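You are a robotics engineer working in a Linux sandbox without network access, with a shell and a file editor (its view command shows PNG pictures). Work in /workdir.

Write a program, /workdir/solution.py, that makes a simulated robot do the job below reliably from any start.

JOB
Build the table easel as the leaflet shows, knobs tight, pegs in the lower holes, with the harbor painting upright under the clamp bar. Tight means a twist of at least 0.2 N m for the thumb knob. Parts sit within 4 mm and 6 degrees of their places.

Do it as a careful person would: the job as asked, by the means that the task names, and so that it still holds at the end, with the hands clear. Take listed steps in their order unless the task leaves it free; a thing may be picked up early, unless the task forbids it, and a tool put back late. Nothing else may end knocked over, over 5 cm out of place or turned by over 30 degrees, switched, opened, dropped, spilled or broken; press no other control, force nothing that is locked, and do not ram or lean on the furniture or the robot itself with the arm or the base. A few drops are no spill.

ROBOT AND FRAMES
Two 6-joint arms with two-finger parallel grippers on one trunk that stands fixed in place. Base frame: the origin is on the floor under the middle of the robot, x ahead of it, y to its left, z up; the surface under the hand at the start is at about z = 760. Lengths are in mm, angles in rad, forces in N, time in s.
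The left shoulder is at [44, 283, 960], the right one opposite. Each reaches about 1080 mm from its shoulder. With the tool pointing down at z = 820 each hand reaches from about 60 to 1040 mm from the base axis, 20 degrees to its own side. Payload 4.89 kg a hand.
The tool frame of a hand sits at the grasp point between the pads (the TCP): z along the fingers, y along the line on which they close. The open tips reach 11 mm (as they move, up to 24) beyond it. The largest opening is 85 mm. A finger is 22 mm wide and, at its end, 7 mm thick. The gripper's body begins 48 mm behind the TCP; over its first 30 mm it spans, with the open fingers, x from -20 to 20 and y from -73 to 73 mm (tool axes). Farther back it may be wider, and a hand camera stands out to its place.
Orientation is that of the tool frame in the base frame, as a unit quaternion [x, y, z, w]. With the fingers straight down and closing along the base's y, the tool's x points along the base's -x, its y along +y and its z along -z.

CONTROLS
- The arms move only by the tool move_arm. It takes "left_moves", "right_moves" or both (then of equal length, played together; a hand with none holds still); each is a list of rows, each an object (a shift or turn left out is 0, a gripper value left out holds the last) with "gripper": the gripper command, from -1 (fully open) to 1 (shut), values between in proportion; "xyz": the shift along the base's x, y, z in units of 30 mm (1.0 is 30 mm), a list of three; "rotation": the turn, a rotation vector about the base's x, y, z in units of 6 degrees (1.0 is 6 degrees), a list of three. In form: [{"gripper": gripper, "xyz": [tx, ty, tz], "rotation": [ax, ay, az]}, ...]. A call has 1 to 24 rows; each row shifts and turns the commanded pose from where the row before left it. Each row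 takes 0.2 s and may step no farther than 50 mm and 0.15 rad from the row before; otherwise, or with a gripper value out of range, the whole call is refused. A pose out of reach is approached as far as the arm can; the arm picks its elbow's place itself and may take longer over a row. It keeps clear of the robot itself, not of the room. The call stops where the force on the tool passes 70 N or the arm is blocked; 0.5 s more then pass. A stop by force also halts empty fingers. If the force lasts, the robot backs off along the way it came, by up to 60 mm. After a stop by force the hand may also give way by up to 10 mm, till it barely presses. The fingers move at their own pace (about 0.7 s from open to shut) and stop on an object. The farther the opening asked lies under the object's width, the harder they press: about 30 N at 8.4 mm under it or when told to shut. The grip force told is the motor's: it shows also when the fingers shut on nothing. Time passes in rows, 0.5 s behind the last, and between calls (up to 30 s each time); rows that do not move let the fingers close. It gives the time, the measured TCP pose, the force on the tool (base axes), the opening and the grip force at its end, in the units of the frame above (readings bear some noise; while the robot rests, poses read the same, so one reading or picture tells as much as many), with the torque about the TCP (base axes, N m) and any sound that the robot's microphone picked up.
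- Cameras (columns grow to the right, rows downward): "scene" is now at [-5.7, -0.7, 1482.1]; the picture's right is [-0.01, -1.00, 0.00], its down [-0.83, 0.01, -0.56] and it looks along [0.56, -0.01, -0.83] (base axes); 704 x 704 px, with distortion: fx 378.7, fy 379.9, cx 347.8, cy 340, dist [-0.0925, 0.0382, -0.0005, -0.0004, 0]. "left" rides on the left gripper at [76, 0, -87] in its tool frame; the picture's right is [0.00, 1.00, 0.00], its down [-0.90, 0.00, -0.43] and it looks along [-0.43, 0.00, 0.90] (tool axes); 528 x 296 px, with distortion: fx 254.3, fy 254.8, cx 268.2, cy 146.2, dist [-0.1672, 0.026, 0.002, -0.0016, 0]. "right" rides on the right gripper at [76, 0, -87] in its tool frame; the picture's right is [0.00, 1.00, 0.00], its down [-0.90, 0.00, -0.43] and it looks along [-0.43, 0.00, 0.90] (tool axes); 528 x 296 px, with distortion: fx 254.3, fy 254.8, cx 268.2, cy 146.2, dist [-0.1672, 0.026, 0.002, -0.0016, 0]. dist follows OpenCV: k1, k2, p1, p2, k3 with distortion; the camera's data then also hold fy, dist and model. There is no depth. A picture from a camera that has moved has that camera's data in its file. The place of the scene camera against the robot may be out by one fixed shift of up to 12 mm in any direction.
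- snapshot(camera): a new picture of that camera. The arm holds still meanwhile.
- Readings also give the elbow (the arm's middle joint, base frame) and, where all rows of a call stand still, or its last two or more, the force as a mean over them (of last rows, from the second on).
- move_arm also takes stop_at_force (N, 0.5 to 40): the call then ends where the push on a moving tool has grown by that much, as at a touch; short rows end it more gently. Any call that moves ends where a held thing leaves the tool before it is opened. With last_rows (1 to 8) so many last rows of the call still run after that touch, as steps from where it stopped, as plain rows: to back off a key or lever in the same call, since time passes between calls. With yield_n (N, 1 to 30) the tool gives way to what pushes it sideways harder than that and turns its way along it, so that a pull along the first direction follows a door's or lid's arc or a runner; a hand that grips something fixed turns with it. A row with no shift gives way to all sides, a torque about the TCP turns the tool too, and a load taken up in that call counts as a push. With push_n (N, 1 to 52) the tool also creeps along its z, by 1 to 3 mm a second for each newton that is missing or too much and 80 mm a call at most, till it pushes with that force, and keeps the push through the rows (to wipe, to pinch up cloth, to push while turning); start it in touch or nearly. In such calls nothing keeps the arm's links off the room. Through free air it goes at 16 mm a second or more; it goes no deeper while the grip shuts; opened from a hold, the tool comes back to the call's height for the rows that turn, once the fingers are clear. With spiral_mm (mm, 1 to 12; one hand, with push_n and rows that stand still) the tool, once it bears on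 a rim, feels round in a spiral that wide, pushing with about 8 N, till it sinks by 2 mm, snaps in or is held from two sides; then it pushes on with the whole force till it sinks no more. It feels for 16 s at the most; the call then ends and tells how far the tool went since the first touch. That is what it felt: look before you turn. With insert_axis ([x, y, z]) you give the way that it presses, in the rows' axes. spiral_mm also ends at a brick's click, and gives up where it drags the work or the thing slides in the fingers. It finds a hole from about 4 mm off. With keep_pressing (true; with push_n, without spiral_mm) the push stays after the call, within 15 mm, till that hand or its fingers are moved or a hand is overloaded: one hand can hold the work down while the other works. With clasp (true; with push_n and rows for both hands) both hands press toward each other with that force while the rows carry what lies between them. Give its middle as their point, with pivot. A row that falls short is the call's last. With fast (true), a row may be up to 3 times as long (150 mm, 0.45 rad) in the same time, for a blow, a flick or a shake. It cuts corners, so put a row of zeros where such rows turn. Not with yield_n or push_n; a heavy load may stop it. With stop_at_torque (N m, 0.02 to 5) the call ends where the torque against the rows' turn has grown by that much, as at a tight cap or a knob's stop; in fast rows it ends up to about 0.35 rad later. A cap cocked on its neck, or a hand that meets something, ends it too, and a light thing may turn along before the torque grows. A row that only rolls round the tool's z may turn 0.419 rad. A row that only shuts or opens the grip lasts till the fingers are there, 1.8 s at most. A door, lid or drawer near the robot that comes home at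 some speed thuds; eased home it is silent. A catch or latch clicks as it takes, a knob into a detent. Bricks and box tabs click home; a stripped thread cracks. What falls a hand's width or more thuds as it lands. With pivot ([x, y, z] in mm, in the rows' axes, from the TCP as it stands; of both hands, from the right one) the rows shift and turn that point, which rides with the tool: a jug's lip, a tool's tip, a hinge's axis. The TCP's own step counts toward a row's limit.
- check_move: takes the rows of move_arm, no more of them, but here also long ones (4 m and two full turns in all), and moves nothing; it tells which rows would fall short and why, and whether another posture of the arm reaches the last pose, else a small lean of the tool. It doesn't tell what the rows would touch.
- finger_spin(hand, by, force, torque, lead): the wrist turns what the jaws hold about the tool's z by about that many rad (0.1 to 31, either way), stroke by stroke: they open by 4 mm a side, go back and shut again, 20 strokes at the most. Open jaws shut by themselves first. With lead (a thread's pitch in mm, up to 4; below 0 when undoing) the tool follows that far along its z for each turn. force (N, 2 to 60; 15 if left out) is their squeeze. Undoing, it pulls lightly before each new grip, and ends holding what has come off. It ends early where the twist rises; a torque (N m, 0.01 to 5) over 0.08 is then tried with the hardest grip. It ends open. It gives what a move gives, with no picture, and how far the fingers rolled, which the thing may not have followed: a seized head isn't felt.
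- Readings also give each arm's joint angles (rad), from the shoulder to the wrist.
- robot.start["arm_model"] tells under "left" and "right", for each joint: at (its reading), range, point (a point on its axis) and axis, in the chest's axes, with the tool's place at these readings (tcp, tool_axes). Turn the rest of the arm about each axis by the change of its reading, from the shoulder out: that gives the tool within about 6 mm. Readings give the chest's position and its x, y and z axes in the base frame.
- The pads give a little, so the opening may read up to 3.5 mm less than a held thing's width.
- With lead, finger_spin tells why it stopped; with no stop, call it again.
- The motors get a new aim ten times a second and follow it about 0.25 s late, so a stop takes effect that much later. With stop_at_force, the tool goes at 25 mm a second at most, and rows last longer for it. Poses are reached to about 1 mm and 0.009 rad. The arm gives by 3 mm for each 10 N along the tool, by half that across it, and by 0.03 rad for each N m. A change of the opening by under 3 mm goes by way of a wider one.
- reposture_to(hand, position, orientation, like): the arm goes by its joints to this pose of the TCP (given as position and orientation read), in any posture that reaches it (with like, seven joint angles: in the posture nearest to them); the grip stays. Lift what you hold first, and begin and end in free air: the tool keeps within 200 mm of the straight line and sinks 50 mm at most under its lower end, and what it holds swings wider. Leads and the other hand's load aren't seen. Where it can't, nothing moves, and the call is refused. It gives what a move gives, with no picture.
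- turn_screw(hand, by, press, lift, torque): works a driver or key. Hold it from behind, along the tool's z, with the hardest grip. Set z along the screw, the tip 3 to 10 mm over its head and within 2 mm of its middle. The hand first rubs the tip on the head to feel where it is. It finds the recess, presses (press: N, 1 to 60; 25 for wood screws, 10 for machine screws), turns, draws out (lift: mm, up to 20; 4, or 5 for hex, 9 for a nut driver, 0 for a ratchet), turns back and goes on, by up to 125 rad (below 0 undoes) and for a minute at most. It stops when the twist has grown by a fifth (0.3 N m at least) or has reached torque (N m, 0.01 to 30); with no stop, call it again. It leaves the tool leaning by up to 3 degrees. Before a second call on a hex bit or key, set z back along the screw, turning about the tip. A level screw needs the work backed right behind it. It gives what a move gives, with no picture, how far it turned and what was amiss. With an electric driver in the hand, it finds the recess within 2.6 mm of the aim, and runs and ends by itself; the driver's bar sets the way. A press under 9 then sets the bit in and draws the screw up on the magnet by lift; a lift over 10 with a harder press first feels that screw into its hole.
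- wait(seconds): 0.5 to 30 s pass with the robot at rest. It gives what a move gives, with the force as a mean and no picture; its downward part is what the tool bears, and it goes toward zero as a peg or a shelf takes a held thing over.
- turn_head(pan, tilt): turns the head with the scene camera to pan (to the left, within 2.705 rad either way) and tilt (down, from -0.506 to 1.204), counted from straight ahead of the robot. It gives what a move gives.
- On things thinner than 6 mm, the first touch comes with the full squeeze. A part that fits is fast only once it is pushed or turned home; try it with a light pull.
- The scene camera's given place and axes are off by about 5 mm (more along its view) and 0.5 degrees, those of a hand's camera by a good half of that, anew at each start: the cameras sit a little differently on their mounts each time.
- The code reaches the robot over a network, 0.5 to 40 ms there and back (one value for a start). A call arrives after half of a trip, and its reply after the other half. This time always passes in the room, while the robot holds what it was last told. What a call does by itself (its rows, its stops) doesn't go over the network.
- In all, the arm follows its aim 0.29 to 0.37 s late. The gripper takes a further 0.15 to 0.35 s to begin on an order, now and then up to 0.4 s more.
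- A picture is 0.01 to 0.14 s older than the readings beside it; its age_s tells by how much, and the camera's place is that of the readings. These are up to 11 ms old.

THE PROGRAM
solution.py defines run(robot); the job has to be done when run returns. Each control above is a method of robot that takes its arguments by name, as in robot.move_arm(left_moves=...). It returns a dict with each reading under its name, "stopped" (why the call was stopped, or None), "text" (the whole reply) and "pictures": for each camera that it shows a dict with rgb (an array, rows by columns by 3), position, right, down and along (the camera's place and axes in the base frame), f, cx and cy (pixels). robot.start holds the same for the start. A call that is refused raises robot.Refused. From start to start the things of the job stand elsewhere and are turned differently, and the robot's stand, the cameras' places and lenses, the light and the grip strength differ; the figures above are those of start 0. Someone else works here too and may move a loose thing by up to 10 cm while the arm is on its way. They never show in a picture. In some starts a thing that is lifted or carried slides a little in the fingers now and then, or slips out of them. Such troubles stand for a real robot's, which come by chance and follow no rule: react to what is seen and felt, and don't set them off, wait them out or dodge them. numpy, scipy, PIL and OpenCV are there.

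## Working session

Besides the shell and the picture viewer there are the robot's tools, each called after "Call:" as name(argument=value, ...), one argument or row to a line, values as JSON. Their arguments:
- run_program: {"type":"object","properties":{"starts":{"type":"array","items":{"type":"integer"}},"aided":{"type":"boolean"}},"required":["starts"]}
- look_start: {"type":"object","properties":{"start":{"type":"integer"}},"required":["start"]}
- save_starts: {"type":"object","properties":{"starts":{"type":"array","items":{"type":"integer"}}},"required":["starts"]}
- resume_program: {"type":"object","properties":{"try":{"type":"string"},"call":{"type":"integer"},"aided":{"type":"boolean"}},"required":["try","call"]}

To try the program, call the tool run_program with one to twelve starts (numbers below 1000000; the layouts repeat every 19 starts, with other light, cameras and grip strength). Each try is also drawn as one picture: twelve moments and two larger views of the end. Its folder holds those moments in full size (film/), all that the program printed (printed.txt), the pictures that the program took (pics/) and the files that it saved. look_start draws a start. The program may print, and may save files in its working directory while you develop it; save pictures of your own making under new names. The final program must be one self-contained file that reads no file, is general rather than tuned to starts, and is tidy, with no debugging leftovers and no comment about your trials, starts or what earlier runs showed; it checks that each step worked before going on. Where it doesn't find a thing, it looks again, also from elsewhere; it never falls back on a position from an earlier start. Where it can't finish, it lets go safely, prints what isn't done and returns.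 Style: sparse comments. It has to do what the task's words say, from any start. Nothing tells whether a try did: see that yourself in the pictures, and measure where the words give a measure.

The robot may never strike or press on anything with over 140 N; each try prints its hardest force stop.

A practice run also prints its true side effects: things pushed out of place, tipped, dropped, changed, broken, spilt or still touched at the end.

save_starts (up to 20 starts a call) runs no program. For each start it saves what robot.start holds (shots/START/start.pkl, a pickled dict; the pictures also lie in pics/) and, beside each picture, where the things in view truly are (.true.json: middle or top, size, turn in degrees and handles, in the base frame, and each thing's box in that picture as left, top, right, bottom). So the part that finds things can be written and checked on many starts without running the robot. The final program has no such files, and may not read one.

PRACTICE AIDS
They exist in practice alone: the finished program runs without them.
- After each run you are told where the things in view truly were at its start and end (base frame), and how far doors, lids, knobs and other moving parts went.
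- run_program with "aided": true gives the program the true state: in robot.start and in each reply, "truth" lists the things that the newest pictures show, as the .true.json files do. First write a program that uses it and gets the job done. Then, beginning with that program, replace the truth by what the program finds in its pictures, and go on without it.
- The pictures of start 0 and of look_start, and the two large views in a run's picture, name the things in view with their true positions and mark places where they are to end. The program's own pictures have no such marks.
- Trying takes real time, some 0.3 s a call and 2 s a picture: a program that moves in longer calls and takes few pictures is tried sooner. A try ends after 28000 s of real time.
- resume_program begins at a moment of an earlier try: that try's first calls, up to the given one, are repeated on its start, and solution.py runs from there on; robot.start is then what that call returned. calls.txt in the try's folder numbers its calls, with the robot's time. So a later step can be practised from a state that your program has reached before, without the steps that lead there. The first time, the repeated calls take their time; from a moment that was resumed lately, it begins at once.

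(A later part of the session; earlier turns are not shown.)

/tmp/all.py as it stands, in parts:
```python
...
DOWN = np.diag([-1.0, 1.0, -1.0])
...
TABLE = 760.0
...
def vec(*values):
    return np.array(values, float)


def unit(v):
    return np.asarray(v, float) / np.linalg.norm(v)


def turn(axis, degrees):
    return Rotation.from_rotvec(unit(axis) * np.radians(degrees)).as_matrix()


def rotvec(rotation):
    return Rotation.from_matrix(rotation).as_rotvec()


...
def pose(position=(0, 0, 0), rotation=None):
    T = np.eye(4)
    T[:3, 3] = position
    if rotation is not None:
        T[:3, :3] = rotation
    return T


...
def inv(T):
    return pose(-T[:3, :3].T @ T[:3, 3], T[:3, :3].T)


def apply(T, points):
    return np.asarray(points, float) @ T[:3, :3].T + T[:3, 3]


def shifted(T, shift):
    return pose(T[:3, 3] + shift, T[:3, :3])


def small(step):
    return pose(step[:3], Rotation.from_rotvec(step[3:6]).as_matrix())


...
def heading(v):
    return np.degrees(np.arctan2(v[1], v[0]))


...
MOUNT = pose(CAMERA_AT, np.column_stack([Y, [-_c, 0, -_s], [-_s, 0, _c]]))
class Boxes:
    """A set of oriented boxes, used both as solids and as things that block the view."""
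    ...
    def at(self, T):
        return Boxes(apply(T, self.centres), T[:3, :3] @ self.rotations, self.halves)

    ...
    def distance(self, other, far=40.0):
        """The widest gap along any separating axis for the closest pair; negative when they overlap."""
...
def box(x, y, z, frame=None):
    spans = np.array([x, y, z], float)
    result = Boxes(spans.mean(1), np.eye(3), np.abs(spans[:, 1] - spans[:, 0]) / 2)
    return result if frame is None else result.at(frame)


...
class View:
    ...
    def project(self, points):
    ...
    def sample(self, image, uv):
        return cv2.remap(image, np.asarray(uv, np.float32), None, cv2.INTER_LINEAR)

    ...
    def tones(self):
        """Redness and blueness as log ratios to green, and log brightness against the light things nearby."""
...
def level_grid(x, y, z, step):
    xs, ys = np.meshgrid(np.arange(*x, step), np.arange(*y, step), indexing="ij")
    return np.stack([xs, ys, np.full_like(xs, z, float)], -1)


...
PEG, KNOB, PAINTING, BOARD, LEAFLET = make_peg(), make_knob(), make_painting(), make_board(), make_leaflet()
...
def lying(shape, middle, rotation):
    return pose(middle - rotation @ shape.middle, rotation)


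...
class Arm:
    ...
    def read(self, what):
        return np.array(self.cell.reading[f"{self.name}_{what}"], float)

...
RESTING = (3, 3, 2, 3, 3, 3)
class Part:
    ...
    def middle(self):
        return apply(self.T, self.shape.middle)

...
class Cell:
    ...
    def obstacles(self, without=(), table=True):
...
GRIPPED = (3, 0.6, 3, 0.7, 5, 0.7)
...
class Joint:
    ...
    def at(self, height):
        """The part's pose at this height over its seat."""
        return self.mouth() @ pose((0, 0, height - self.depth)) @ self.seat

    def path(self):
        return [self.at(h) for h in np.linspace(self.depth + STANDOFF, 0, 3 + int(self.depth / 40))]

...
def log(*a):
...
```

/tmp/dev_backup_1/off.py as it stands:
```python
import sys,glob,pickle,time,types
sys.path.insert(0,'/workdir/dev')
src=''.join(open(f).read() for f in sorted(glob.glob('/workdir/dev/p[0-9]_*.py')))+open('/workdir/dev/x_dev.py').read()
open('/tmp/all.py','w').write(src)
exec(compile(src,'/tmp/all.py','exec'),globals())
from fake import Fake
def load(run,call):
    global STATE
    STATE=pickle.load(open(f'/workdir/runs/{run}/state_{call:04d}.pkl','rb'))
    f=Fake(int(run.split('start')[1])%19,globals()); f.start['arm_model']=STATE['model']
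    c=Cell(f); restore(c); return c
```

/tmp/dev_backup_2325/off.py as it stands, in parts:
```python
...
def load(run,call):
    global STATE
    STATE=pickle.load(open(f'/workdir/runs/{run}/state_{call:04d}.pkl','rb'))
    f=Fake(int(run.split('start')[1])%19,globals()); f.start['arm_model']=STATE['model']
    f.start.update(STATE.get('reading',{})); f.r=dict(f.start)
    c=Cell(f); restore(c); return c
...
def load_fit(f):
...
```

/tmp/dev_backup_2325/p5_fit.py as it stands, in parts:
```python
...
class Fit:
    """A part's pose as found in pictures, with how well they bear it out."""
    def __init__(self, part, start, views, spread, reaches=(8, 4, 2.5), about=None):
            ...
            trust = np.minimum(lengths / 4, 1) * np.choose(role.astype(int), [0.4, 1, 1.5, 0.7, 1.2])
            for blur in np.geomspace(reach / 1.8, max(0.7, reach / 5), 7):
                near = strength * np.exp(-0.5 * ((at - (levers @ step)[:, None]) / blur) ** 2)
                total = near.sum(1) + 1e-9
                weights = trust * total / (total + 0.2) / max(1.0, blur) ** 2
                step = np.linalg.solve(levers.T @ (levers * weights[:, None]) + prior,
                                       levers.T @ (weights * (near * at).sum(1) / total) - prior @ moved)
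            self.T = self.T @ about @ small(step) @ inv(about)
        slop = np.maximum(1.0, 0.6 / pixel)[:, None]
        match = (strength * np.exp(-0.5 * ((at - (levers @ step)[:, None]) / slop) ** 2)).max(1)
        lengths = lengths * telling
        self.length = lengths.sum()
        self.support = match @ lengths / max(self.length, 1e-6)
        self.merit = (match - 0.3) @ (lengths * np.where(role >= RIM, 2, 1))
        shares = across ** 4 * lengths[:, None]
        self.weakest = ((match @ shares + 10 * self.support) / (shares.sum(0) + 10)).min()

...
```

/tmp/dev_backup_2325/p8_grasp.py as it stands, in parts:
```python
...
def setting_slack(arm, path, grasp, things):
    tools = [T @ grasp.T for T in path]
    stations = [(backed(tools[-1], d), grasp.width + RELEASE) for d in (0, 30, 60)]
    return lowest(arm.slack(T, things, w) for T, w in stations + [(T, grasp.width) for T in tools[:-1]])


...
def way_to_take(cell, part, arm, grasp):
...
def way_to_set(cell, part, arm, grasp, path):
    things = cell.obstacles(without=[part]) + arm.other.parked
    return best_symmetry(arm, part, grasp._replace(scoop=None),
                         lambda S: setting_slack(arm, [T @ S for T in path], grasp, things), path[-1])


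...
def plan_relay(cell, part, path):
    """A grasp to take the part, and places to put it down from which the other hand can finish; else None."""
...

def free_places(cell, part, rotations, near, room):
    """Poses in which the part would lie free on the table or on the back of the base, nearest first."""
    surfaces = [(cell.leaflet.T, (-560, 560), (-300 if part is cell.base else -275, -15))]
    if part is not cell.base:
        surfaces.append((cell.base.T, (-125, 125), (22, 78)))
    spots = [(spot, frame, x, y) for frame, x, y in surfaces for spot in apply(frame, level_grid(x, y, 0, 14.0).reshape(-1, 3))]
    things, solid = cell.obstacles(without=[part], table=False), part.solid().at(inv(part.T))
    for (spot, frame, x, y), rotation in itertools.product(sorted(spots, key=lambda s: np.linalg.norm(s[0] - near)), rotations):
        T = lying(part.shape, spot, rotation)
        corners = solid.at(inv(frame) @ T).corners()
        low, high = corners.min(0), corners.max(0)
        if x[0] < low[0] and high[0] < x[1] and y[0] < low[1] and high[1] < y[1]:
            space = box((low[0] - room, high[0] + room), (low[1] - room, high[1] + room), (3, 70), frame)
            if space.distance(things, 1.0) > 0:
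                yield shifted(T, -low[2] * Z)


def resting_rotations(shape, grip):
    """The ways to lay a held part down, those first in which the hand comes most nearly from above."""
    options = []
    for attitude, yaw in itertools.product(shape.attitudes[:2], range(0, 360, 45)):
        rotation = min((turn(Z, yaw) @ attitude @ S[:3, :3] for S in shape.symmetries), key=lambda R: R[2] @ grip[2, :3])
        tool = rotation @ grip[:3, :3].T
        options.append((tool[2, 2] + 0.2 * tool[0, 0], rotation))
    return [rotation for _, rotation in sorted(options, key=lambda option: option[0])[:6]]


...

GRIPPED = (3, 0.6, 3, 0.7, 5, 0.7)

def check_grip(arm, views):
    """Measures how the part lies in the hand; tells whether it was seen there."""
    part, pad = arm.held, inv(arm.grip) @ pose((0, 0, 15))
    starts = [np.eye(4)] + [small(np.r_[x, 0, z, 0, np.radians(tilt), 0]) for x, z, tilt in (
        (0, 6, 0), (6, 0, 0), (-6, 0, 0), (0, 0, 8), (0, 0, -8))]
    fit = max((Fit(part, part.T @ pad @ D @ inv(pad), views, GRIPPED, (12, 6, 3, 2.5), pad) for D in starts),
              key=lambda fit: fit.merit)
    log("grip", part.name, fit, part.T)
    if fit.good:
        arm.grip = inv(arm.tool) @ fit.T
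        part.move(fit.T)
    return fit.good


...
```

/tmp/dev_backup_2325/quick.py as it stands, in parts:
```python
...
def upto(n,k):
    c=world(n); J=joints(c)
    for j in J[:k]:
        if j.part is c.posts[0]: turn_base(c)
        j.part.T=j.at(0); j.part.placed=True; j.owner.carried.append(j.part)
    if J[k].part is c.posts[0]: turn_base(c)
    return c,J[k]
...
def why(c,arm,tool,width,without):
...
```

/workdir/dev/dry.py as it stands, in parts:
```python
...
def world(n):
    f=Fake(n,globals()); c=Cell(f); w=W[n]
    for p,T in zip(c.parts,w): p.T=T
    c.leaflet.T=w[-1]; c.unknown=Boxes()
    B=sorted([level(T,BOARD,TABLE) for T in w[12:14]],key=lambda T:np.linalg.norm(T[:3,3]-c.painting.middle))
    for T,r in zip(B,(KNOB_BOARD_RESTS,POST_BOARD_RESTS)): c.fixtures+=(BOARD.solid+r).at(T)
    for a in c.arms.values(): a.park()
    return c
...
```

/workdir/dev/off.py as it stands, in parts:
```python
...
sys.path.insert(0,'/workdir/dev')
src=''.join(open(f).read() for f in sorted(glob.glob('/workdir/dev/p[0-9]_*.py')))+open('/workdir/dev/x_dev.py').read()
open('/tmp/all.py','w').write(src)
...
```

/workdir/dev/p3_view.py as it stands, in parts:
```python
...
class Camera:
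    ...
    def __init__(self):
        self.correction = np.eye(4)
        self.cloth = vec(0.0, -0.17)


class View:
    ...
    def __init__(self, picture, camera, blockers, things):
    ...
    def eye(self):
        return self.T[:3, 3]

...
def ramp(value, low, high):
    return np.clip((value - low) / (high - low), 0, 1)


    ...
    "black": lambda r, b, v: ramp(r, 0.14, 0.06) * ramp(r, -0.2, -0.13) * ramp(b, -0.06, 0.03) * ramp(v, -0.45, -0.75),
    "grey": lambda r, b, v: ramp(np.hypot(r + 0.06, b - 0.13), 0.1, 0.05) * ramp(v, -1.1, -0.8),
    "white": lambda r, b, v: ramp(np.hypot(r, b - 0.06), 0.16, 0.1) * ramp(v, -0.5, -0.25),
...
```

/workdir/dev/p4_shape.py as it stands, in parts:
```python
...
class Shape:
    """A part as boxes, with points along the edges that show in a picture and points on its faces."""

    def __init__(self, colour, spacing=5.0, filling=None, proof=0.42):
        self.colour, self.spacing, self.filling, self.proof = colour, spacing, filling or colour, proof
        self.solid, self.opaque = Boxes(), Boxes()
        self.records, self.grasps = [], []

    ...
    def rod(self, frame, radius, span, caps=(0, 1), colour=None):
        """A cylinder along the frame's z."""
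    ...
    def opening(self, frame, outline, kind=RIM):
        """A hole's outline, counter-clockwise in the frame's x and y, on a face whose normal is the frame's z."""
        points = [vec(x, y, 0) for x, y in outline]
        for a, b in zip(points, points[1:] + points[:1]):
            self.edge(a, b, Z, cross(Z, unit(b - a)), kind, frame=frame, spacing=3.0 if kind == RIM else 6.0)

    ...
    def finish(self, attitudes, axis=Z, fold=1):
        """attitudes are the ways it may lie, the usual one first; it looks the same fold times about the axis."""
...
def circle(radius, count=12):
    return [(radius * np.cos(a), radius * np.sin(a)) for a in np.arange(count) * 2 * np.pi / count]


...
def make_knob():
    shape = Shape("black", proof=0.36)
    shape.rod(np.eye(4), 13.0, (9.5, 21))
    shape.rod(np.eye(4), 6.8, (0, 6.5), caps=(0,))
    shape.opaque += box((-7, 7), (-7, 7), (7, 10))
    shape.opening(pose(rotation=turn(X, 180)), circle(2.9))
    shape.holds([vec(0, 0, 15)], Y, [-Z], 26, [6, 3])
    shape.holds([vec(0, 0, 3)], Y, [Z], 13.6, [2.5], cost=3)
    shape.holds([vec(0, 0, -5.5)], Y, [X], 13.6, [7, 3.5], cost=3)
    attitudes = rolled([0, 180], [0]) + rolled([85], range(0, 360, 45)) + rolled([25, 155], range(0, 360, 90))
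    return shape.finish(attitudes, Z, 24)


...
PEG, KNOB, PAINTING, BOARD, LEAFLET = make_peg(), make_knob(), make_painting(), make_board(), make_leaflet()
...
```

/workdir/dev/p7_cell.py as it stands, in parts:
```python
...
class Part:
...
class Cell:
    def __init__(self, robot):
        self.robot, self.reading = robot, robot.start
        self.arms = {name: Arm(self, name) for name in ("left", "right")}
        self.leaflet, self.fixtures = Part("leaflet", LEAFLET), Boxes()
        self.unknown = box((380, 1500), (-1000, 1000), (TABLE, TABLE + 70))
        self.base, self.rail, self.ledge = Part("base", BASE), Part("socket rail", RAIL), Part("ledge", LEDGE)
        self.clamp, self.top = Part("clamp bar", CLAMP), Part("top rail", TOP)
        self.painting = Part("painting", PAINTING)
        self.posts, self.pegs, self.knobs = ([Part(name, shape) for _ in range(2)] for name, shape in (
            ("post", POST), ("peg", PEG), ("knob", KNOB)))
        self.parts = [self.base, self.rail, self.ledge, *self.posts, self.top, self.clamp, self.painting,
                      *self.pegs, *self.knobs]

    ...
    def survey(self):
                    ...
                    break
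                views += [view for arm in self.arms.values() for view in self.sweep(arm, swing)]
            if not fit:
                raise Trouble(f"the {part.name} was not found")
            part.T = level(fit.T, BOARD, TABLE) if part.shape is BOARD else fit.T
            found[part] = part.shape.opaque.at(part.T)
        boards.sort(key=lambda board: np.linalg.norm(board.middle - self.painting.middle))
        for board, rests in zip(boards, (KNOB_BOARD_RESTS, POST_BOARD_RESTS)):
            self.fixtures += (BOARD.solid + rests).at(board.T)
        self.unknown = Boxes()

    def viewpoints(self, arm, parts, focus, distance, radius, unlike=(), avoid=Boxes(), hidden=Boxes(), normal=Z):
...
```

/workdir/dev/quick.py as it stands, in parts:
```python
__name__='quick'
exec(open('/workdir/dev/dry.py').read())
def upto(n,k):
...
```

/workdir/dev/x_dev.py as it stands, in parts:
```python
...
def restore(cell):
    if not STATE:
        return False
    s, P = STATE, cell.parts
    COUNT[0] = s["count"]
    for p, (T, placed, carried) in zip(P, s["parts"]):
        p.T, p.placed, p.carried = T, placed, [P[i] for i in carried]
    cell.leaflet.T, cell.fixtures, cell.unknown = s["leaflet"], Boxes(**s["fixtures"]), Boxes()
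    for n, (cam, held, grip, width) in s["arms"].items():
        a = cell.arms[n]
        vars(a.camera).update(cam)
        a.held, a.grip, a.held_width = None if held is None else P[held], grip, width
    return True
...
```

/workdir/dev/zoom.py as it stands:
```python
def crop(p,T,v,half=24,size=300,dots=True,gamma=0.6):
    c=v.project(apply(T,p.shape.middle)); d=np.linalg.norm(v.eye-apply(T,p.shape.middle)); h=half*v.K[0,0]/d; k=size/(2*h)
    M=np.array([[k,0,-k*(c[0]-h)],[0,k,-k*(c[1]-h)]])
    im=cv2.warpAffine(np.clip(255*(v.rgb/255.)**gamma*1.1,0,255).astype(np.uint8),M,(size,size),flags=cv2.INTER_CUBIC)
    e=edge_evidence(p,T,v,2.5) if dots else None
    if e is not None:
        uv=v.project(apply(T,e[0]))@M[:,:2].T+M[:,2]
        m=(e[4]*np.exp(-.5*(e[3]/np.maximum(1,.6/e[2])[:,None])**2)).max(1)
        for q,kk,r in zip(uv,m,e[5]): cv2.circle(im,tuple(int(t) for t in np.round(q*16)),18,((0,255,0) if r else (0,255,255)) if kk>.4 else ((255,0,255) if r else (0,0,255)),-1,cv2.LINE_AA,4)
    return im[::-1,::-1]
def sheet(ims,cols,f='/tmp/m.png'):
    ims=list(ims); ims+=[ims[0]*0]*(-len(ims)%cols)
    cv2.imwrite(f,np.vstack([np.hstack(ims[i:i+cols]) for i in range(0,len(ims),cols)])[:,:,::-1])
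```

View /tmp/m.png

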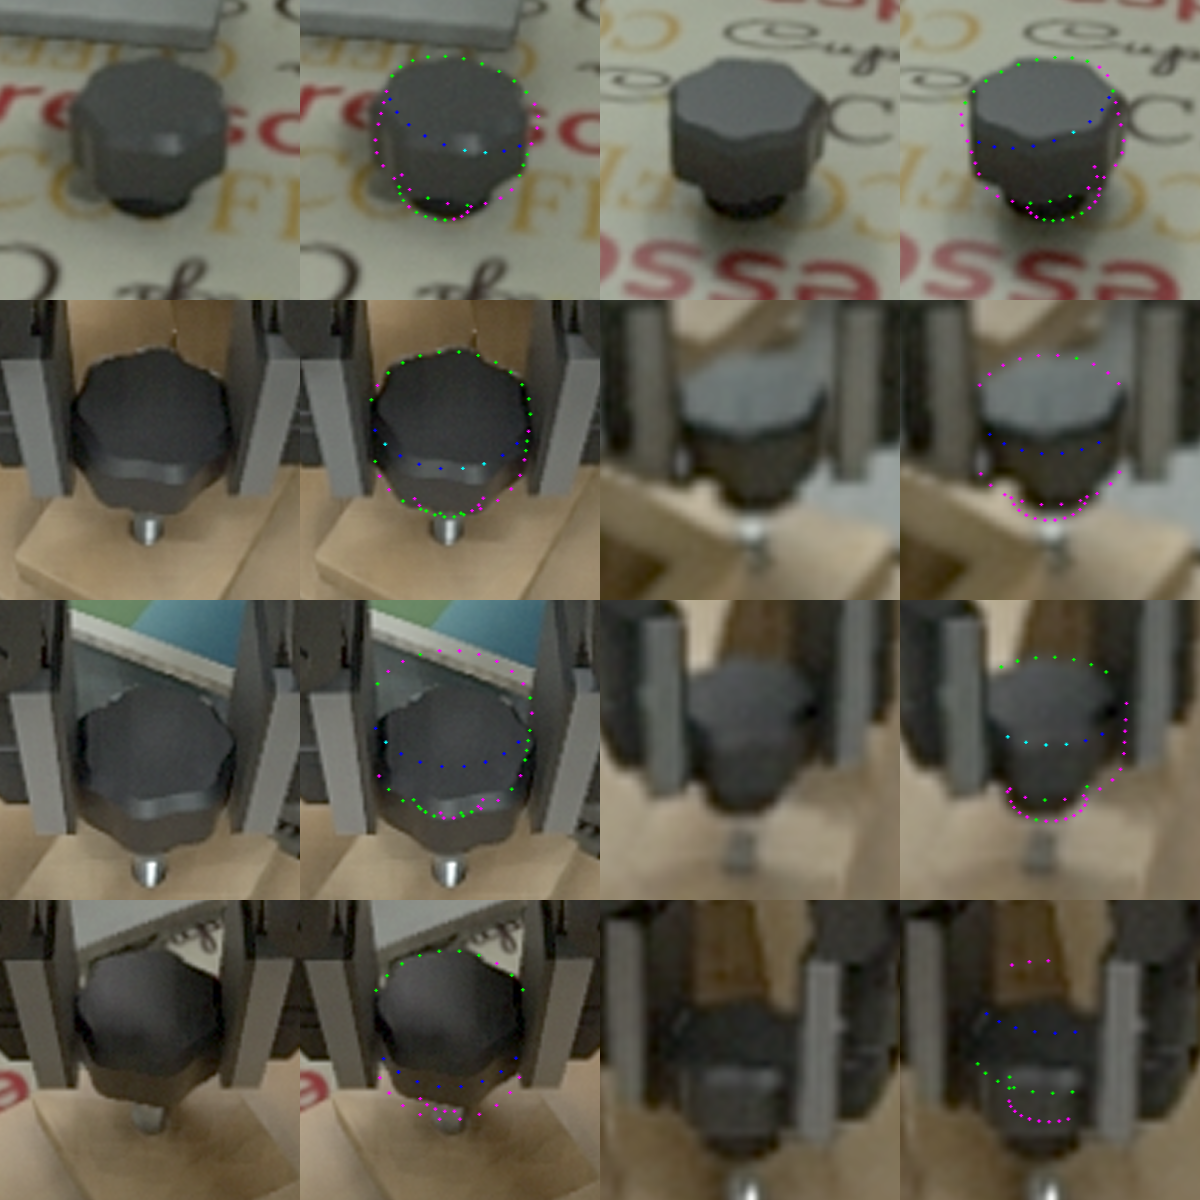

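```bash
cd /workdir; cat > /tmp/k.py <<'EOF'
exec(open('/workdir/dev/off.py').read()); exec(open('/workdir/dev/zoom.py').read())
fs=sorted(glob.glob('/workdir/runs/013*/fit_*_grip_1[01].pkl'))
D=[]
for f in fs:
    p,vs,args=load_fit(f)
    own=min(vs,key=lambda v:np.linalg.norm(v.eye-p.middle))
    tool=own.given@inv(MOUNT)
    loc=inv(tool)@p.T
    if abs(loc[2,3]-33)>9 or loc[2,2]>-0.9: continue
    T=tool@pose((0,0,33),DOWN)
    D.append((f,p,vs,T,own))
    # colours inside the nominal head
    pts=np.array([(r*np.cos(a),r*np.sin(a),z) for r,z in ((6,21),(10,21),(11.5,17),(11.5,12.5)) for a in np.arange(0,6.28,.3)])
    out=[]
    for v in vs:
        e=apply(inv(T),v.eye); side=(pts[:,2]<20)&((pts[:,:2]@unit(e[:2]))>6)
        r,b,l=[v.sample(m,v.project(apply(T,pts))[None])[0] for m in v.tones()]
        r=r-v.camera.cloth[0]; b=b-v.camera.cloth[1]
        top=pts[:,2]>20
        out.append('top %.2f %.2f %.2f side %.2f %.2f %.2f'%tuple(np.median(x[s]) for s in (top,side) for x in (r,b,l)))
    print(f[18:35],*out,sep=' | ')
pickle.dump([(f,T) for f,p,vs,T,own in D],open('/tmp/knob_in_hand.pkl','wb'))
EOF
OMP_NUM_THREADS=1 python /tmp/k.py
```

```text
start20/fit_0153_ | top 0.00 0.12 -1.77 side 0.16 -0.21 -1.68 | top -0.04 0.07 -1.55 side 0.00 0.03 -1.54
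start20/fit_0158_ | top 0.00 0.09 -1.69 side 0.15 -0.15 -1.38 | top -0.01 0.08 -1.44 side 0.04 -0.01 -1.31
start20/fit_0162_ | top -0.01 0.05 -1.77 side 0.17 -0.18 -1.18 | top -0.03 0.09 -1.38 side 0.02 0.01 -1.33
start20/fit_0248_ | top -0.01 0.07 -1.65 side 0.15 -0.10 -1.58 | top -0.02 0.09 -1.42 side -0.03 0.07 -1.46
start20/fit_0253_ | top -0.00 0.08 -1.51 side 0.22 -0.23 -1.34 | top -0.01 0.09 -1.29 side 0.00 0.06 -1.39
start22/fit_0168_ | top -0.00 0.10 -1.81 side 0.16 -0.17 -1.65 | top -0.02 0.08 -1.53 side 0.04 0.03 -1.32
start22/fit_0173_ | top 0.01 0.11 -1.65 side 0.22 -0.28 -1.53 | top -0.03 0.06 -1.65 side 0.03 -0.00 -1.41
start22/fit_0231_ | top 0.00 0.16 -0.78 side 0.06 -0.04 -1.33 | top -0.02 0.08 -1.43 side 0.07 -0.01 -1.51
start22/fit_0235_ | top 0.01 0.15 -0.77 side 0.06 -0.05 -1.31 | top -0.05 0.06 -1.62 side 0.16 -0.09 -1.63
start32/fit_0287_ | top -0.04 0.13 -1.34 side 0.09 -0.01 -1.30 | top -0.03 0.13 -1.29 side 0.01 0.01 -1.71
start32/fit_0291_ | top -0.04 0.14 -1.19 side 0.12 -0.07 -1.19 | top -0.03 0.13 -1.29 side -0.00 0.04 -1.72
start35/fit_0154_ | top -0.05 0.14 -1.49 side 0.04 0.05 -1.19 | top -0.07 0.12 -1.07 side 0.02 -0.02 -1.73
start35/fit_0158_ | top -0.04 0.15 -1.32 side 0.05 0.05 -1.14 | top -0.07 0.15 -0.75 side 0.10 -0.13 -1.76
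start35/fit_0162_ | top -0.04 0.12 -1.62 side 0.03 -0.00 -1.12 | top -0.06 0.10 -1.48 side 0.11 -0.06 -1.85
start35/fit_0243_ | top -0.03 0.15 -1.48 side 0.05 0.04 -1.22 | top -0.07 0.14 -0.90 side 0.07 -0.04 -1.75
start35/fit_0248_ | top -0.04 0.14 -1.39 side 0.04 0.04 -1.17 | top -0.06 0.14 -0.81 side 0.11 -0.08 -1.79
start35/fit_0336_ | top -0.02 0.08 -1.63 side 0.13 -0.08 -1.40 | top -0.04 0.09 -1.43 side -0.01 0.03 -1.62
start35/fit_0341_ | top -0.03 0.09 -0.99 side 0.17 -0.16 -1.18 | top -0.04 0.11 -1.34 side 0.00 0.02 -1.57
```

```bash
cd /workdir; python - <<'EOF'
import re
p='dev/p3_view.py'; s=open(p).read()
s=s.replace('''    "grey": lambda''','''    "dark": lambda r, b, v: ramp(r, 0.34, 0.26) * ramp(r, -0.2, -0.13) * ramp(v - 2 * np.minimum(b - 0.05, 0), -0.45, -0.75),
    "grey": lambda''')
open(p,'w').write(s)
p='dev/p4_shape.py'; s=open(p).read()
s=s.replace('''    def __init__(self, colour, spacing=5.0, filling=None, proof=0.42):
        self.colour, self.spacing, self.filling, self.proof = colour, spacing, filling or colour, proof
''','''    def __init__(self, colour, spacing=5.0, filling=None, proof=0.42, slop=0.6):
        self.colour, self.spacing, self.filling, self.proof, self.slop = colour, spacing, filling or colour, proof, slop
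''')
s=s.replace('Shape("black", proof=0.36)','Shape("dark", filling="black", proof=0.36, slop=1.0)')
open(p,'w').write(s)
p='dev/p5_fit.py'; s=open(p).read()
s=s.replace("slop = np.maximum(1.0, 0.6 / pixel)[:, None]","slop = np.maximum(1.0, part.shape.slop / pixel)[:, None]")
open(p,'w').write(s)
EOF
cat > /tmp/k.py <<'EOF'
exec(open('/workdir/dev/off.py').read()); exec(open('/workdir/dev/zoom.py').read())
H=[(load_fit(f),T) for f,T in pickle.load(open('/tmp/knob_in_hand.pkl','rb'))]
fs=sorted(glob.glob('/workdir/runs/013*/fit_*_rival_1[01].pkl'))
R=[load_fit(f) for f in fs]; RT=[pickle.load(open(f,'rb'))['T'] for f in fs]
def mk(R=13.,z0=9.5,z1=21.,r=6.8,n=6.5,col='dark'):
    shape = Shape(col, filling='black', proof=0.36, slop=1.0)
    shape.rod(np.eye(4), R, (z0, z1))
    shape.rod(np.eye(4), r, (0, n), caps=(0,))
    shape.opaque += box((-7, 7), (-7, 7), (7, 10))
    shape.opening(pose(rotation=turn(X, 180)), circle(2.9))
    return shape.finish(KNOB.attitudes, Z, 24)
def ev(**k):
    sh=mk(**k); a=[];b=[];d=[]
    for (p,vs,args),T in H:
        p.shape=sh; f=Fit(p,T,vs,(1.5,.4,1.5,.3,.5,.3),(5,3,2.5)); a.append(f.support); d.append((inv(T)@f.T)[:3,3])
    for (p,vs,args),T in zip(R,RT):
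        p.shape=sh; f=Fit(p,T,vs,RESTING,(5,3,2.5)); b.append(f.support)
    print(k,'hand %.3f min %.2f table %.3f min %.2f'%(np.mean(a),min(a),np.mean(b),min(b)),np.mean(d,0),np.std(d,0),flush=True)
    return np.array(d)
ev(col='black'); print(ev().T)
for k in [dict(R=12.5),dict(R=13.5),dict(z0=10.5),dict(z0=8.5),dict(z1=20),dict(z1=22),dict(r=7.4),dict(r=6.3),dict(n=8.5)]: ev(**k)
EOF
OMP_NUM_THREADS=1 python /tmp/k.py
```

```text
{'col': 'black'} hand 0.379 min 0.22 table 0.499 min 0.00 [0.22 0.18 0.81] [1.03 0.13 0.57]
{} hand 0.687 min 0.61 table 0.586 min 0.00 [0.19 0.25 0.89] [0.98 0.11 0.57]
[[ 2.1   1.65  1.28  1.86  1.61 -0.11 -0.05 -0.    0.   -0.49 -0.19 -0.68 -0.82 -1.05 -0.57 -0.45 -0.27 -0.32]
 [ 0.28  0.3   0.36  0.25  0.34  0.38  0.25  0.28  0.39  0.36  0.33  0.16  0.27  0.19  0.09  0.13  0.02  0.12]
 [ 0.01  0.62  0.94  0.45  0.73  0.55  0.41  0.7   0.79  1.1   0.82  1.89  1.77  2.08  1.43  1.18  0.33  0.22]]
{'R': 12.5} hand 0.656 min 0.61 table 0.548 min 0.00 [-0.11  0.21  1.18] [0.92 0.15 0.58]
{'R': 13.5} hand 0.660 min 0.57 table 0.579 min 0.00 [0.37 0.34 0.57] [1.09 0.15 0.56]
{'z0': 10.5} hand 0.693 min 0.62 table 0.578 min 0.00 [0.05 0.26 0.78] [0.92 0.1  0.53]
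{'z0': 8.5} hand 0.671 min 0.59 table 0.581 min 0.00 [0.3  0.24 0.98] [1.   0.13 0.53]
{'z1': 20} hand 0.679 min 0.60 table 0.571 min 0.00 [0.28 0.25 1.37] [1.   0.09 0.62]
{'z1': 22} hand 0.658 min 0.59 table 0.571 min 0.00 [0.22 0.21 0.32] [1.01 0.12 0.52]
{'r': 7.4} hand 0.691 min 0.63 table 0.588 min 0.00 [0.26 0.23 0.97] [1.03 0.1  0.55]
{'r': 6.3} hand 0.696 min 0.61 table 0.581 min 0.00 [0.29 0.23 0.79] [0.91 0.12 0.58]
{'n': 8.5} hand 0.687 min 0.61 table 0.586 min 0.00 [0.2  0.25 0.88] [1.   0.11 0.58]
```

```bash
cd /workdir; cat > /tmp/g.py <<'EOF'
exec(open('/workdir/dev/off.py').read())
import re
def D6(A,B):
    D=inv(A)@B; return np.r_[D[:3,3],np.degrees(rotvec(D[:3,:3]))]
for run in sys.argv[1:]:
  prev={}
  for line in open(f'/workdir/runs/{run}/printed.txt'):
    if 'checkpoint lifted' in line or ' shut ' in line: prev={}
    m=re.match(r'\[(\d+) \d+s\] grip (.*) sup.*d=\[(.*)\] r=\[(.*)\]',line)
    if not m: continue
    f=glob.glob(f'/workdir/runs/{run}/fit_{int(m[1]):04d}_grip_*.pkl')[0]
    p,vs,(start,a,k)=load_fit(f); pad=a[2]
    D=small(np.r_[np.array(m[3].split(),float),np.radians(np.array(m[4].split(),float))]); T0=p.T@inv(D)
    tool=T0@pad@pose((0,0,-15))
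    T=tool@prev[p.name] if p.name in prev else T0
    pad=inv(T)@tool@pose((0,0,15))
    still=Fit(p,T,vs,(1.2,.4,1.2,.4,1.2,.4),(5,3,2.5),pad)
    starts = [np.eye(4)] + [small(np.r_[x, 0, z, 0, np.radians(tilt), 0]) for x, z, tilt in ((0, 6, 0), (6, 0, 0), (-6, 0, 0), (0, 0, 8), (0, 0, -8))]
    slid = max((Fit(p, T @ pad @ S @ inv(pad), vs, GRIPPED, (12, 6, 3, 2.5), pad) for S in starts), key=lambda fit: fit.merit)
    take=slid.merit>still.merit+25+.03*still.length
    best=slid if take else still
    prev[p.name]=inv(tool)@(best.T if best.good else T)
    g=lambda f:'%.2f %4d [%4.1f %4.1f %4.1f]'%(f.support,f.merit,*D6(T@pad,f.T@pad)[[0,2,4]])
    print(run[-2:],m[1],p.name[:5],'len %4d'%still.length,g(still),'|',g(slid),'SLID' if take else '',flush=True)
EOF
(OMP_NUM_THREADS=1 python /tmp/g.py 013_start20 013_start22 > /tmp/g1.txt &  OMP_NUM_THREADS=1 python /tmp/g.py 013_start32 013_start35 > /tmp/g2.txt; wait); cat /tmp/g1.txt /tmp/g2.txt | grep -v "rail \|socke" | awk '{d=$0; print d}' | grep -i "slid\|peg\|paint\|knob" 
```

```text
20 153 knob len  224 0.75  100 [-0.8  0.3 -0.3] | 0.74   99 [-0.9  0.4 -0.1] 
20 158 knob len  220 0.70   89 [ 0.0 -0.5  0.1] | 0.71   90 [-0.4 -0.4  2.6] 
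20 162 knob len  219 0.68   83 [ 0.2 -0.1  0.1] | 0.68   83 [ 0.1 -0.3  2.2] 
20 248 knob len  244 0.72  102 [-0.8  0.5  0.4] | 0.74  106 [-1.1  0.7  1.8] 
20 253 knob len  237 0.67   86 [ 0.4 -0.1  0.4] | 0.67   88 [ 0.2 -0.2  1.4] 
20 503 peg len  225 0.58   62 [-0.7  0.1  0.5] | 0.59   64 [-0.9  0.1  0.8] 
20 507 peg len  219 0.59   63 [-0.4  0.3  0.3] | 0.62   71 [-0.4  0.4  0.2] 
20 564 peg len  127 0.61   39 [-0.6  0.1  1.2] | 0.64   44 [-1.0  0.2  2.0] 
20 571 peg len  110 0.65   38 [ 0.3 -0.3  0.4] | 0.66   40 [ 0.3 -0.6  0.9] 
20 704 paint len 1510 0.53  461 [ 0.4 -3.1 -0.3] | 0.50  414 [-0.4 -4.0  1.1] 
20 709 paint len 1166 0.56  305 [ 0.6 -0.1  0.1] | 0.56  305 [ 0.8 -0.0  0.0] 
20 727 paint len  582 0.74  255 [-0.3 -0.5 -0.2] | 0.73  256 [ 0.6 -1.1 -3.2] 
20 732 paint len  618 0.74  270 [-0.4 -0.2  0.2] | 0.78  278 [ 0.8 -1.6 -5.2] 
20 737 paint len  599 0.73  255 [-0.2 -0.2 -0.2] | 0.74  263 [ 0.9 -0.2 -3.8] 
20 741 paint len  613 0.74  268 [ 0.0 -0.3  0.1] | 0.76  272 [ 1.1 -2.2 -5.9] 
22 168 knob len  212 0.80  106 [ 0.8  0.2  0.4] | 0.79  108 [ 0.8  0.1  1.5] 
22 173 knob len  215 0.68   82 [-0.1 -0.3  0.5] | 0.69   85 [-0.3 -0.1  1.6] 
22 231 knob len  245 0.67   91 [ 1.0  0.2  0.6] | 0.68  101 [ 0.8  0.1  3.4] 
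22 235 knob len  241 0.63   78 [-0.3 -0.3  0.5] | 0.63   85 [-1.1 -0.1  7.2] 
22 423 peg len  222 0.57   60 [-1.7 -0.4  1.0] | 0.61   66 [-1.7 -0.9  2.5] 
22 428 peg len  213 0.63   70 [-0.2 -0.1  0.9] | 0.67   77 [-0.4 -0.3  1.8] 
22 487 peg len  200 0.54   47 [-0.3 -0.3  1.2] | 0.54   47 [-0.1 -1.0  2.0] 
22 491 peg len  190 0.52   41 [-0.2 -0.1  0.5] | 0.54   46 [-0.5  0.0  1.1] 
32 264 knob len  381 0.75  173 [ 0.5  0.0 -0.3] | 0.75  184 [ 0.7  0.0 -0.9] 
32 269 knob len  414 0.69  163 [ 0.8 -0.9 -0.6] | 0.69  158 [ 1.4 -1.3 -1.5] 
32 287 knob len  236 0.74  104 [ 0.3 -0.3  1.1] | 0.74  109 [-0.2 -0.1  3.9] 
32 291 knob len  233 0.69   90 [-0.1  0.4  1.1] | 0.70   95 [-0.2  0.5  3.4] 
32 465 peg len  211 0.59   60 [-1.2 -0.3  1.1] | 0.62   66 [-1.1 -0.7  1.9] 
32 469 peg len  204 0.61   62 [-0.5  0.3  0.2] | 0.64   66 [-0.2 -0.8  2.0] 
32 523 peg len  123 0.56   32 [-0.8 -0.4  0.8] | 0.66   40 [-0.3 -2.8  5.1] 
32 527 peg len  110 0.69   43 [-0.2  0.1  0.1] | 0.72   44 [ 1.2 -2.2  1.2] 
32 700 paint len 1636 0.54  579 [ 3.0 -3.2  4.9] | 0.55  595 [ 3.1 -3.2  4.9] 
32 705 paint len 1636 0.63  720 [ 0.1 -0.7 -0.4] | 0.63  722 [ 0.2 -0.8 -0.5] 
32 728 paint len  757 0.72  401 [ 1.3 -1.5  0.2] | 0.73  417 [ 1.3 -1.8  0.1] 
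32 733 paint len  881 0.77  513 [ 0.4  0.3 -0.2] | 0.77  517 [ 0.6  0.3 -0.2] 
35 154 knob len  282 0.70  113 [ 0.4 -1.2  0.4] | 0.72  112 [ 0.2 -1.3  2.1] 
35 158 knob len  296 0.65  104 [ 0.1 -0.2  0.2] | 0.69  109 [-0.8  0.2  7.9] 
35 162 knob len  263 0.67   97 [ 0.0  0.0  0.4] | 0.70  106 [-0.6  0.0  6.2] 
35 243 knob len  242 0.75  108 [ 0.4 -0.6  0.5] | 0.79  112 [-0.7 -0.5  7.0] 
35 248 knob len  237 0.72   98 [ 0.4  0.3  0.3] | 0.76  101 [-1.1  0.9  8.2] 
35 311 knob len  464 0.67  172 [-0.0  1.2  0.8] | 0.68  178 [-0.3  1.9  2.5] 
35 316 knob len  453 0.62  144 [-0.0 -0.1  1.1] | 0.61  143 [ 0.6 -1.0 -0.7] 
35 336 knob len  238 0.71   97 [ 0.5 -0.0  0.7] | 0.70  101 [ 0.2  0.2  2.3] 
35 341 knob len  251 0.65   88 [-0.2  0.2  0.6] | 0.66   91 [-0.2  0.1  1.9] 
35 774 peg len  223 0.65   78 [ 0.2 -0.7  1.3] | 0.66   78 [ 0.1 -0.9  2.2] 
35 779 peg len  220 0.59   63 [-0.4  0.2  0.5] | 0.61   71 [-0.6  0.2  1.0] 
35 855 peg len  134 0.54   32 [-0.7 -0.5  0.8] | 0.66   43 [ 0.2 -3.5  4.8] 
35 860 peg len  117 0.70   46 [-0.2  0.2 -0.1] | 0.66   47 [ 0.7 -1.1  0.3] 
35 864 peg len  145 0.64   50 [-0.3  0.5 -0.5] | 0.63   49 [-0.6  1.4 -2.0] 
35 868 peg len  128 0.61   39 [ 0.2  0.1  0.6] | 0.67   48 [ 1.2 -1.7  1.7] 
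35 999 paint len 1223 0.71  496 [ 2.7 -2.2 -0.7] | 0.71  497 [ 2.8 -2.2 -0.7] 
35 1005 paint len  968 0.71  400 [-0.1  0.2  0.0] | 0.71  401 [-0.1  0.2  0.0] 
35 1027 paint len  661 0.62  209 [-0.4 -0.3  0.1] | 0.62  212 [-0.3  0.2 -0.1] 
35 1032 paint len  614 0.78  296 [-0.1 -0.1  0.2] | 0.80  301 [ 3.0  1.8 -3.4] 
35 1036 paint len  726 0.72  306 [-0.2  0.0 -0.1] | 0.80  308 [ 3.0  1.4 -4.1] 
35 1041 paint len  691 0.74  304 [ 0.2 -0.0 -0.0] | 0.70  305 [-2.7 -1.1  3.9] 
```

```bash
cd /workdir; python - <<'EOF'
p='dev/p4_shape.py'; s=open(p).read()
s=s.replace('Shape("dark", filling="black", proof=0.36, slop=1.0)','Shape("dark", filling="black", slop=1.0)')
s=s.replace("shape.rod(np.eye(4), 13.0, (9.5, 21))","shape.rod(np.eye(4), 13.1, (10, 21))").replace("shape.rod(np.eye(4), 6.8, (0, 6.5), caps=(0,))","shape.rod(np.eye(4), 7.1, (0, 6.5), caps=(0,))")
s=s.replace("[Z], 13.6, [2.5]","[Z], 14.6, [2.5]").replace("[X], 13.6, [7, 3.5]","[X], 14.6, [7, 3.5]")
open(p,'w').write(s)
p='dev/p8_grasp.py'; s=open(p).read()
s=s.replace("GRIPPED = (3, 0.6, 3, 0.7, 5, 0.7)","STEADY, SLID = (1.2, 0.4, 1.2, 0.4, 0.7, 0.4), (3, 0.6, 3, 0.7, 5, 0.7)")
s=s.replace('''    fit = max((Fit(part, part.T @ pad @ D @ inv(pad), views, GRIPPED, (12, 6, 3, 2.5), pad) for D in starts),
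              key=lambda fit: fit.merit)
''','''    fit = Fit(part, part.T, views, STEADY, (6, 3, 2.5), pad)
    slid = max((Fit(part, part.T @ pad @ D @ inv(pad), views, SLID, (12, 6, 3, 2.5), pad) for D in starts),
               key=lambda fit: fit.merit)
    if slid.merit > fit.merit + 15 + 0.03 * fit.length:
        log("slid", fit.merit, slid.merit)
        fit = slid
''')
open(p,'w').write(s)
EOF
grep -n "knob" runs/013_start32/printed.txt | head -24 | cut -c1-150
cat > /tmp/r.py <<'EOF'
exec(open('/workdir/dev/quick.py').read())
c,j=upto(8,1)
part=j.part; path=j.path()
print(part.T, j.at(0)[:3,3])
for arm in c.arms.values():
    print(arm.name,'take',[bool(way_to_take(c,part,arm,g)) for g in part.shape.grasps],'set',[bool(way_to_set(c,part,arm,g,path)) for g in part.shape.grasps])
giver=c.arms['right']; grasps=part.shape.grasps
taking=max(filter(None, (way_to_take(c, part, giver, grasp) for grasp in grasps)), key=lambda choice: choice.worth - choice.grasp.cost)
rot=resting_rotations(part.shape, inv(taking.grasp.T))
things=c.obstacles(without=[part]); here=part.T
suited=[g for g in grasps if way_to_set(c, part, giver.other, g, path)]
for i,T in enumerate(itertools.islice(free_places(c, part, rot[:3], vec(*c.base.middle[:1], 0, TABLE), 16),150)):
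    part.T=T
    if i%6==0: print(T[:3,3],T[2,2],setting_slack(giver, [shifted(T, 45 * Z), T], taking.grasp, things),any(way_to_take(c, part, giver.other, g) for g in suited), why(c,giver,T@taking.grasp.T,34,[part]))
    part.T=here
EOF
OMP_NUM_THREADS=1 python /tmp/r.py
```

```text
11:[48 99s] search knob [   0.8     0.73  779.33 -276.79  776.83]
12:[48 99s] search knob [   0.66    0.61  769.29 -376.86  771.14]
36:[106 223s] == checkpoint knob
38:[125 270s] track knob sup 0.61 weak 0.59 len 528 d=[ 0.2 -0.4  0.3] r=[-1.3 -0.   0.9]
39:[125 270s] rival knob sup 0.63 weak 0.57 len 531 d=[ 0.4 -0.3  0.4] r=[ -1.1  -1.3 -73.7] 162.83 176.51
40:Trying again: the knob cannot be grasped where it lies.
43:[143 343s] track knob sup 0.60 weak 0.56 len 525 d=[-0.2 -0.4 -0.1] r=[-1.7 -0.3  0.7]
44:[143 343s] rival knob sup 0.63 weak 0.59 len 520 d=[-0.1 -0.5 -0.1] r=[-1.9  1.2 87.1] 156.30 170.15
45:Trying again: the knob cannot be grasped where it lies.
48:[162 419s] track knob sup 0.62 weak 0.57 len 545 d=[-0.1 -0.1  0.3] r=[-0.5  1.  -0.6]
49:[162 419s] rival knob sup 0.64 weak 0.59 len 538 d=[0.2 0.2 0.3] r=[  1.3  -0.4 -76.3] 174.94 180.97
50:Trying again: the knob cannot be grasped where it lies.
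51:[162 419s] GAVE UP the knob is not in its place
52:[163 450s] == checkpoint knob
54:[180 488s] track knob sup 0.55 weak 0.52 len 586 d=[-0.3 -0.1 -0.3] r=[-0.8  1.2 -0.2]
55:[180 488s] rival knob sup 0.57 weak 0.51 len 445 d=[ 8.4 -1.5 25.9] r=[-106.  -107.1   25.7] 181.13 119.05
56:[180 488s] plan knob right 1.79 3.00 14.00 [  0.   0. -19.] r=[0. 0. 0.]
57:[184 503s] last look knob sup 0.58 weak 0.55 len 166 d=[-0.3  0.1 -0.1] r=[-0.   0.2  0. ]
58:[188 507s] last look knob sup 0.57 weak 0.50 len 217 d=[ 0.4 -0.2 -0.1] r=[-0.2  0.1 -0.1]
61:[199 522s] == checkpoint lifted knob
63:Trying again: the knob slipped out of the fingers.
66:[224 576s] refind knob sup 0.60 weak 0.59 len 464 d=[ 15.5 -94.3  25.1] r=[-178.2    8.7   -2.5]
67:[235 605s] track knob sup 0.56 weak 0.54 len 564 d=[ 0.4 -0.1 -0. ] r=[ 0.1 -0.8 -0.3]
68:[235 605s] rival knob sup 0.56 weak 0.54 len 559 d=[ 0.4 -0.1  0. ] r=[ 0.1 -0.8 -3.8] 169.59 169.12
[[   1.     -0.02    0.    588.  ]
 [   0.02    1.      0.   -386.  ]
 [   0.      0.      1.    759.5 ]
 [   0.      0.      0.      1.  ]] [733.5  210.86 791.5 ]
left take [False, False, False, False, False, False, False, False, False, False] set [True, True, True, True, False, False, False, False, False, False]
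right take [True, True, True, True, False, False, False, False, False, False] set [False, False, False, False, False, False, False, False, False, False]
[ 737.78 -374.72  761.64] 1.0000000000000002 9.0 False margin 0.85 | self 40
[ 765.77 -374.9   761.26] 1.0000000000000002 9.0 False margin 0.85 | self 40
[ 793.77 -375.08  760.88] 1.0000000000000002 9.0 False margin 0.85 | self 40
[ 653.79 -374.18  762.78] 1.0000000000000002 9.0 False margin 0.85 | self 40
[ 639.79 -374.09  762.97] 1.0000000000000002 9.0 False margin 0.85 | self 40
[ 751.68 -388.81  761.45] 1.0000000000000002 9.0 False margin 0.85 | self 40
[ 779.68 -388.99  761.07] 1.0000000000000002 9.0 False margin 0.85 | self 40
[ 807.68 -389.17  760.69] 1.0000000000000002 9.0 False margin 0.85 | self 40
[ 639.7  -388.09  762.97] 1.0000000000000002 9.0 False margin 0.85 | self 40
[ 751.59 -402.81  761.42] 1.0000000000000002 9.0 False margin 0.85 | self 40
[ 625.7  -387.99  763.16] 1.0000000000000002 9.0 False margin 0.85 | self 40
[ 793.59 -403.08  760.85] 1.0000000000000002 9.0 False margin 0.85 | self 40
[ 821.58 -403.27  760.47] 1.0000000000000002 9.0 False margin 0.85 | self 40
[ 835.58 -403.36  760.28] 1.0000000000000002 9.0 False margin 0.85 | self 40
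[ 625.61 -401.99  763.13] 1.0000000000000002 9.0 False margin 0.85 | self 40
[ 779.5  -416.99  761.01] 1.0000000000000002 9.0 False margin 0.85 | self 40
[ 807.49 -417.17  760.63] 1.0000000000000002 9.0 False margin 0.85 | self 40
[ 639.51 -416.08  762.91] 1.0000000000000002 9.0 False margin 0.85 | self 40
[ 751.41 -430.81  761.36] 1.0000000000000002 9.0 False margin 0.85 | self 40
[ 765.41 -430.9   761.17] 1.0000000000000002 9.0 False margin 0.85 | self 40
[ 793.4  -431.08  760.79] 1.0000000000000002 9.0 False margin 0.85 | self 40
[ 821.4  -431.26  760.41] 1.0000000000000002 9.0 False margin 0.85 | self 40
[ 835.4  -431.36  760.22] 1.0000000000000002 9.0 False margin 0.85 | self 40
[744.16 605.26 763.82] 1.0000000000000002 -100.0 True no ik
[716.17 605.44 764.17] 1.0000000000000002 -100.0 True no ik
```

```bash
cd /workdir; python - <<'EOF'
p='dev/p8_grasp.py'; s=open(p).read()
a=s.index('def free_places'); b=s.index('def resting_rotations')
s=s[:a]+'''def free_places(cell, part, rotations, near, room):
    """Poses in which the part would lie free on the table, on a board or on the back of the base, nearest first."""
    table = pose(vec(*cell.leaflet.T[:2, 3], TABLE), turn(Z, heading(cell.leaflet.T[:3, 0])))
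    surfaces = [(table, (-560, 560), (-300 if part is cell.base else -275, -15))]
    if part is not cell.base:
        surfaces.append((cell.base.T, (-130, 130), (20, 86)))
        surfaces += [(T @ pose(8 * Z), (-140, 140), (-117, 117)) for T in cell.boards]
    spots = [(spot, frame, x, y) for frame, x, y in surfaces for spot in apply(frame, level_grid(x, y, 0, 11.0).reshape(-1, 3))]
    things, solid = cell.obstacles(without=[part], table=False), part.solid().at(inv(part.T))
    for (spot, frame, x, y), rotation in itertools.product(sorted(spots, key=lambda s: np.linalg.norm(s[0] - near)), rotations):
        T = lying(part.shape, spot, rotation)
        corners = solid.at(inv(frame) @ T).corners()
        low, high = corners.min(0), corners.max(0)
        if x[0] < low[0] and high[0] < x[1] and y[0] < low[1] and high[1] < y[1]:
            space = box((low[0] - room, high[0] + room), (low[1] - room, high[1] + room), (3, 70), frame)
            if space.distance(things, 1.0) > 0:
                yield shifted(T, -low[2] * Z)


'''+s[b:]
open(p,'w').write(s)
p='dev/p7_cell.py'; s=open(p).read()
s=s.replace('self.leaflet, self.fixtures = Part("leaflet", LEAFLET), Boxes()','self.leaflet, self.boards, self.fixtures = Part("leaflet", LEAFLET), [], Boxes()')
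s=s.replace('''            self.fixtures += (BOARD.solid + rests).at(board.T)
''','''            self.fixtures += (BOARD.solid + rests).at(board.T)
            self.boards.append(board.T)
''')
open(p,'w').write(s)
p='dev/x_dev.py'; s=open(p).read()
s=s.replace('''    for n, (cam, held''','''    F = cell.fixtures
    cell.boards = [pose(c - 4 * Z, R) for c, R, h in zip(F.centres, F.rotations, F.halves) if h[0] > 100]
    for n, (cam, held''')
open(p,'w').write(s)
p='dev/dry.py'; s=open(p).read()
s=s.replace("c.fixtures+=(BOARD.solid+r).at(T)","c.fixtures+=(BOARD.solid+r).at(T); c.boards.append(T)")
open(p,'w').write(s)
EOF
cat >> /tmp/r.py <<'EOF'
t=time.time(); r=plan_relay(c,part,path); print(time.time()-t, r and [T[:3,3] for T in r[1]])
EOF
OMP_NUM_THREADS=1 python /tmp/r.py | tail -12
```

```text
[811.   314.86 768.  ] 1.0000000000000002 -100.0 True no ik
[811.38 325.85 768.  ] 1.0000000000000002 -100.0 True no ik
[811.77 336.84 768.  ] 1.0000000000000002 -100.0 True no ik
[812.15 347.84 768.  ] 1.0000000000000002 -100.0 True no ik
[812.54 358.83 768.  ] 1.0000000000000002 -100.0 True no ik
[ 762.78 -372.88  760.  ] 1.0000000000000002 9.0 False margin 0.85 | self 40
[801.93 370.21 768.  ] 1.0000000000000002 -100.0 True no ik
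[ 795.78 -373.1   760.  ] 1.0000000000000002 9.0 False margin 0.85 | self 40
[ 751.7  -383.81  760.  ] 1.0000000000000002 9.0 False margin 0.85 | self 40
[ 773.7  -383.95  760.  ] 1.0000000000000002 9.0 False margin 0.85 | self 40
[ 784.7  -384.02  760.  ] 1.0000000000000002 9.0 False margin 0.85 | self 40
9.349042892456055 [array([797.21,   7.91, 779.5 ]), array([797.79,  -3.07, 779.5 ]), array([808.2 ,   8.49, 779.5 ])]
```

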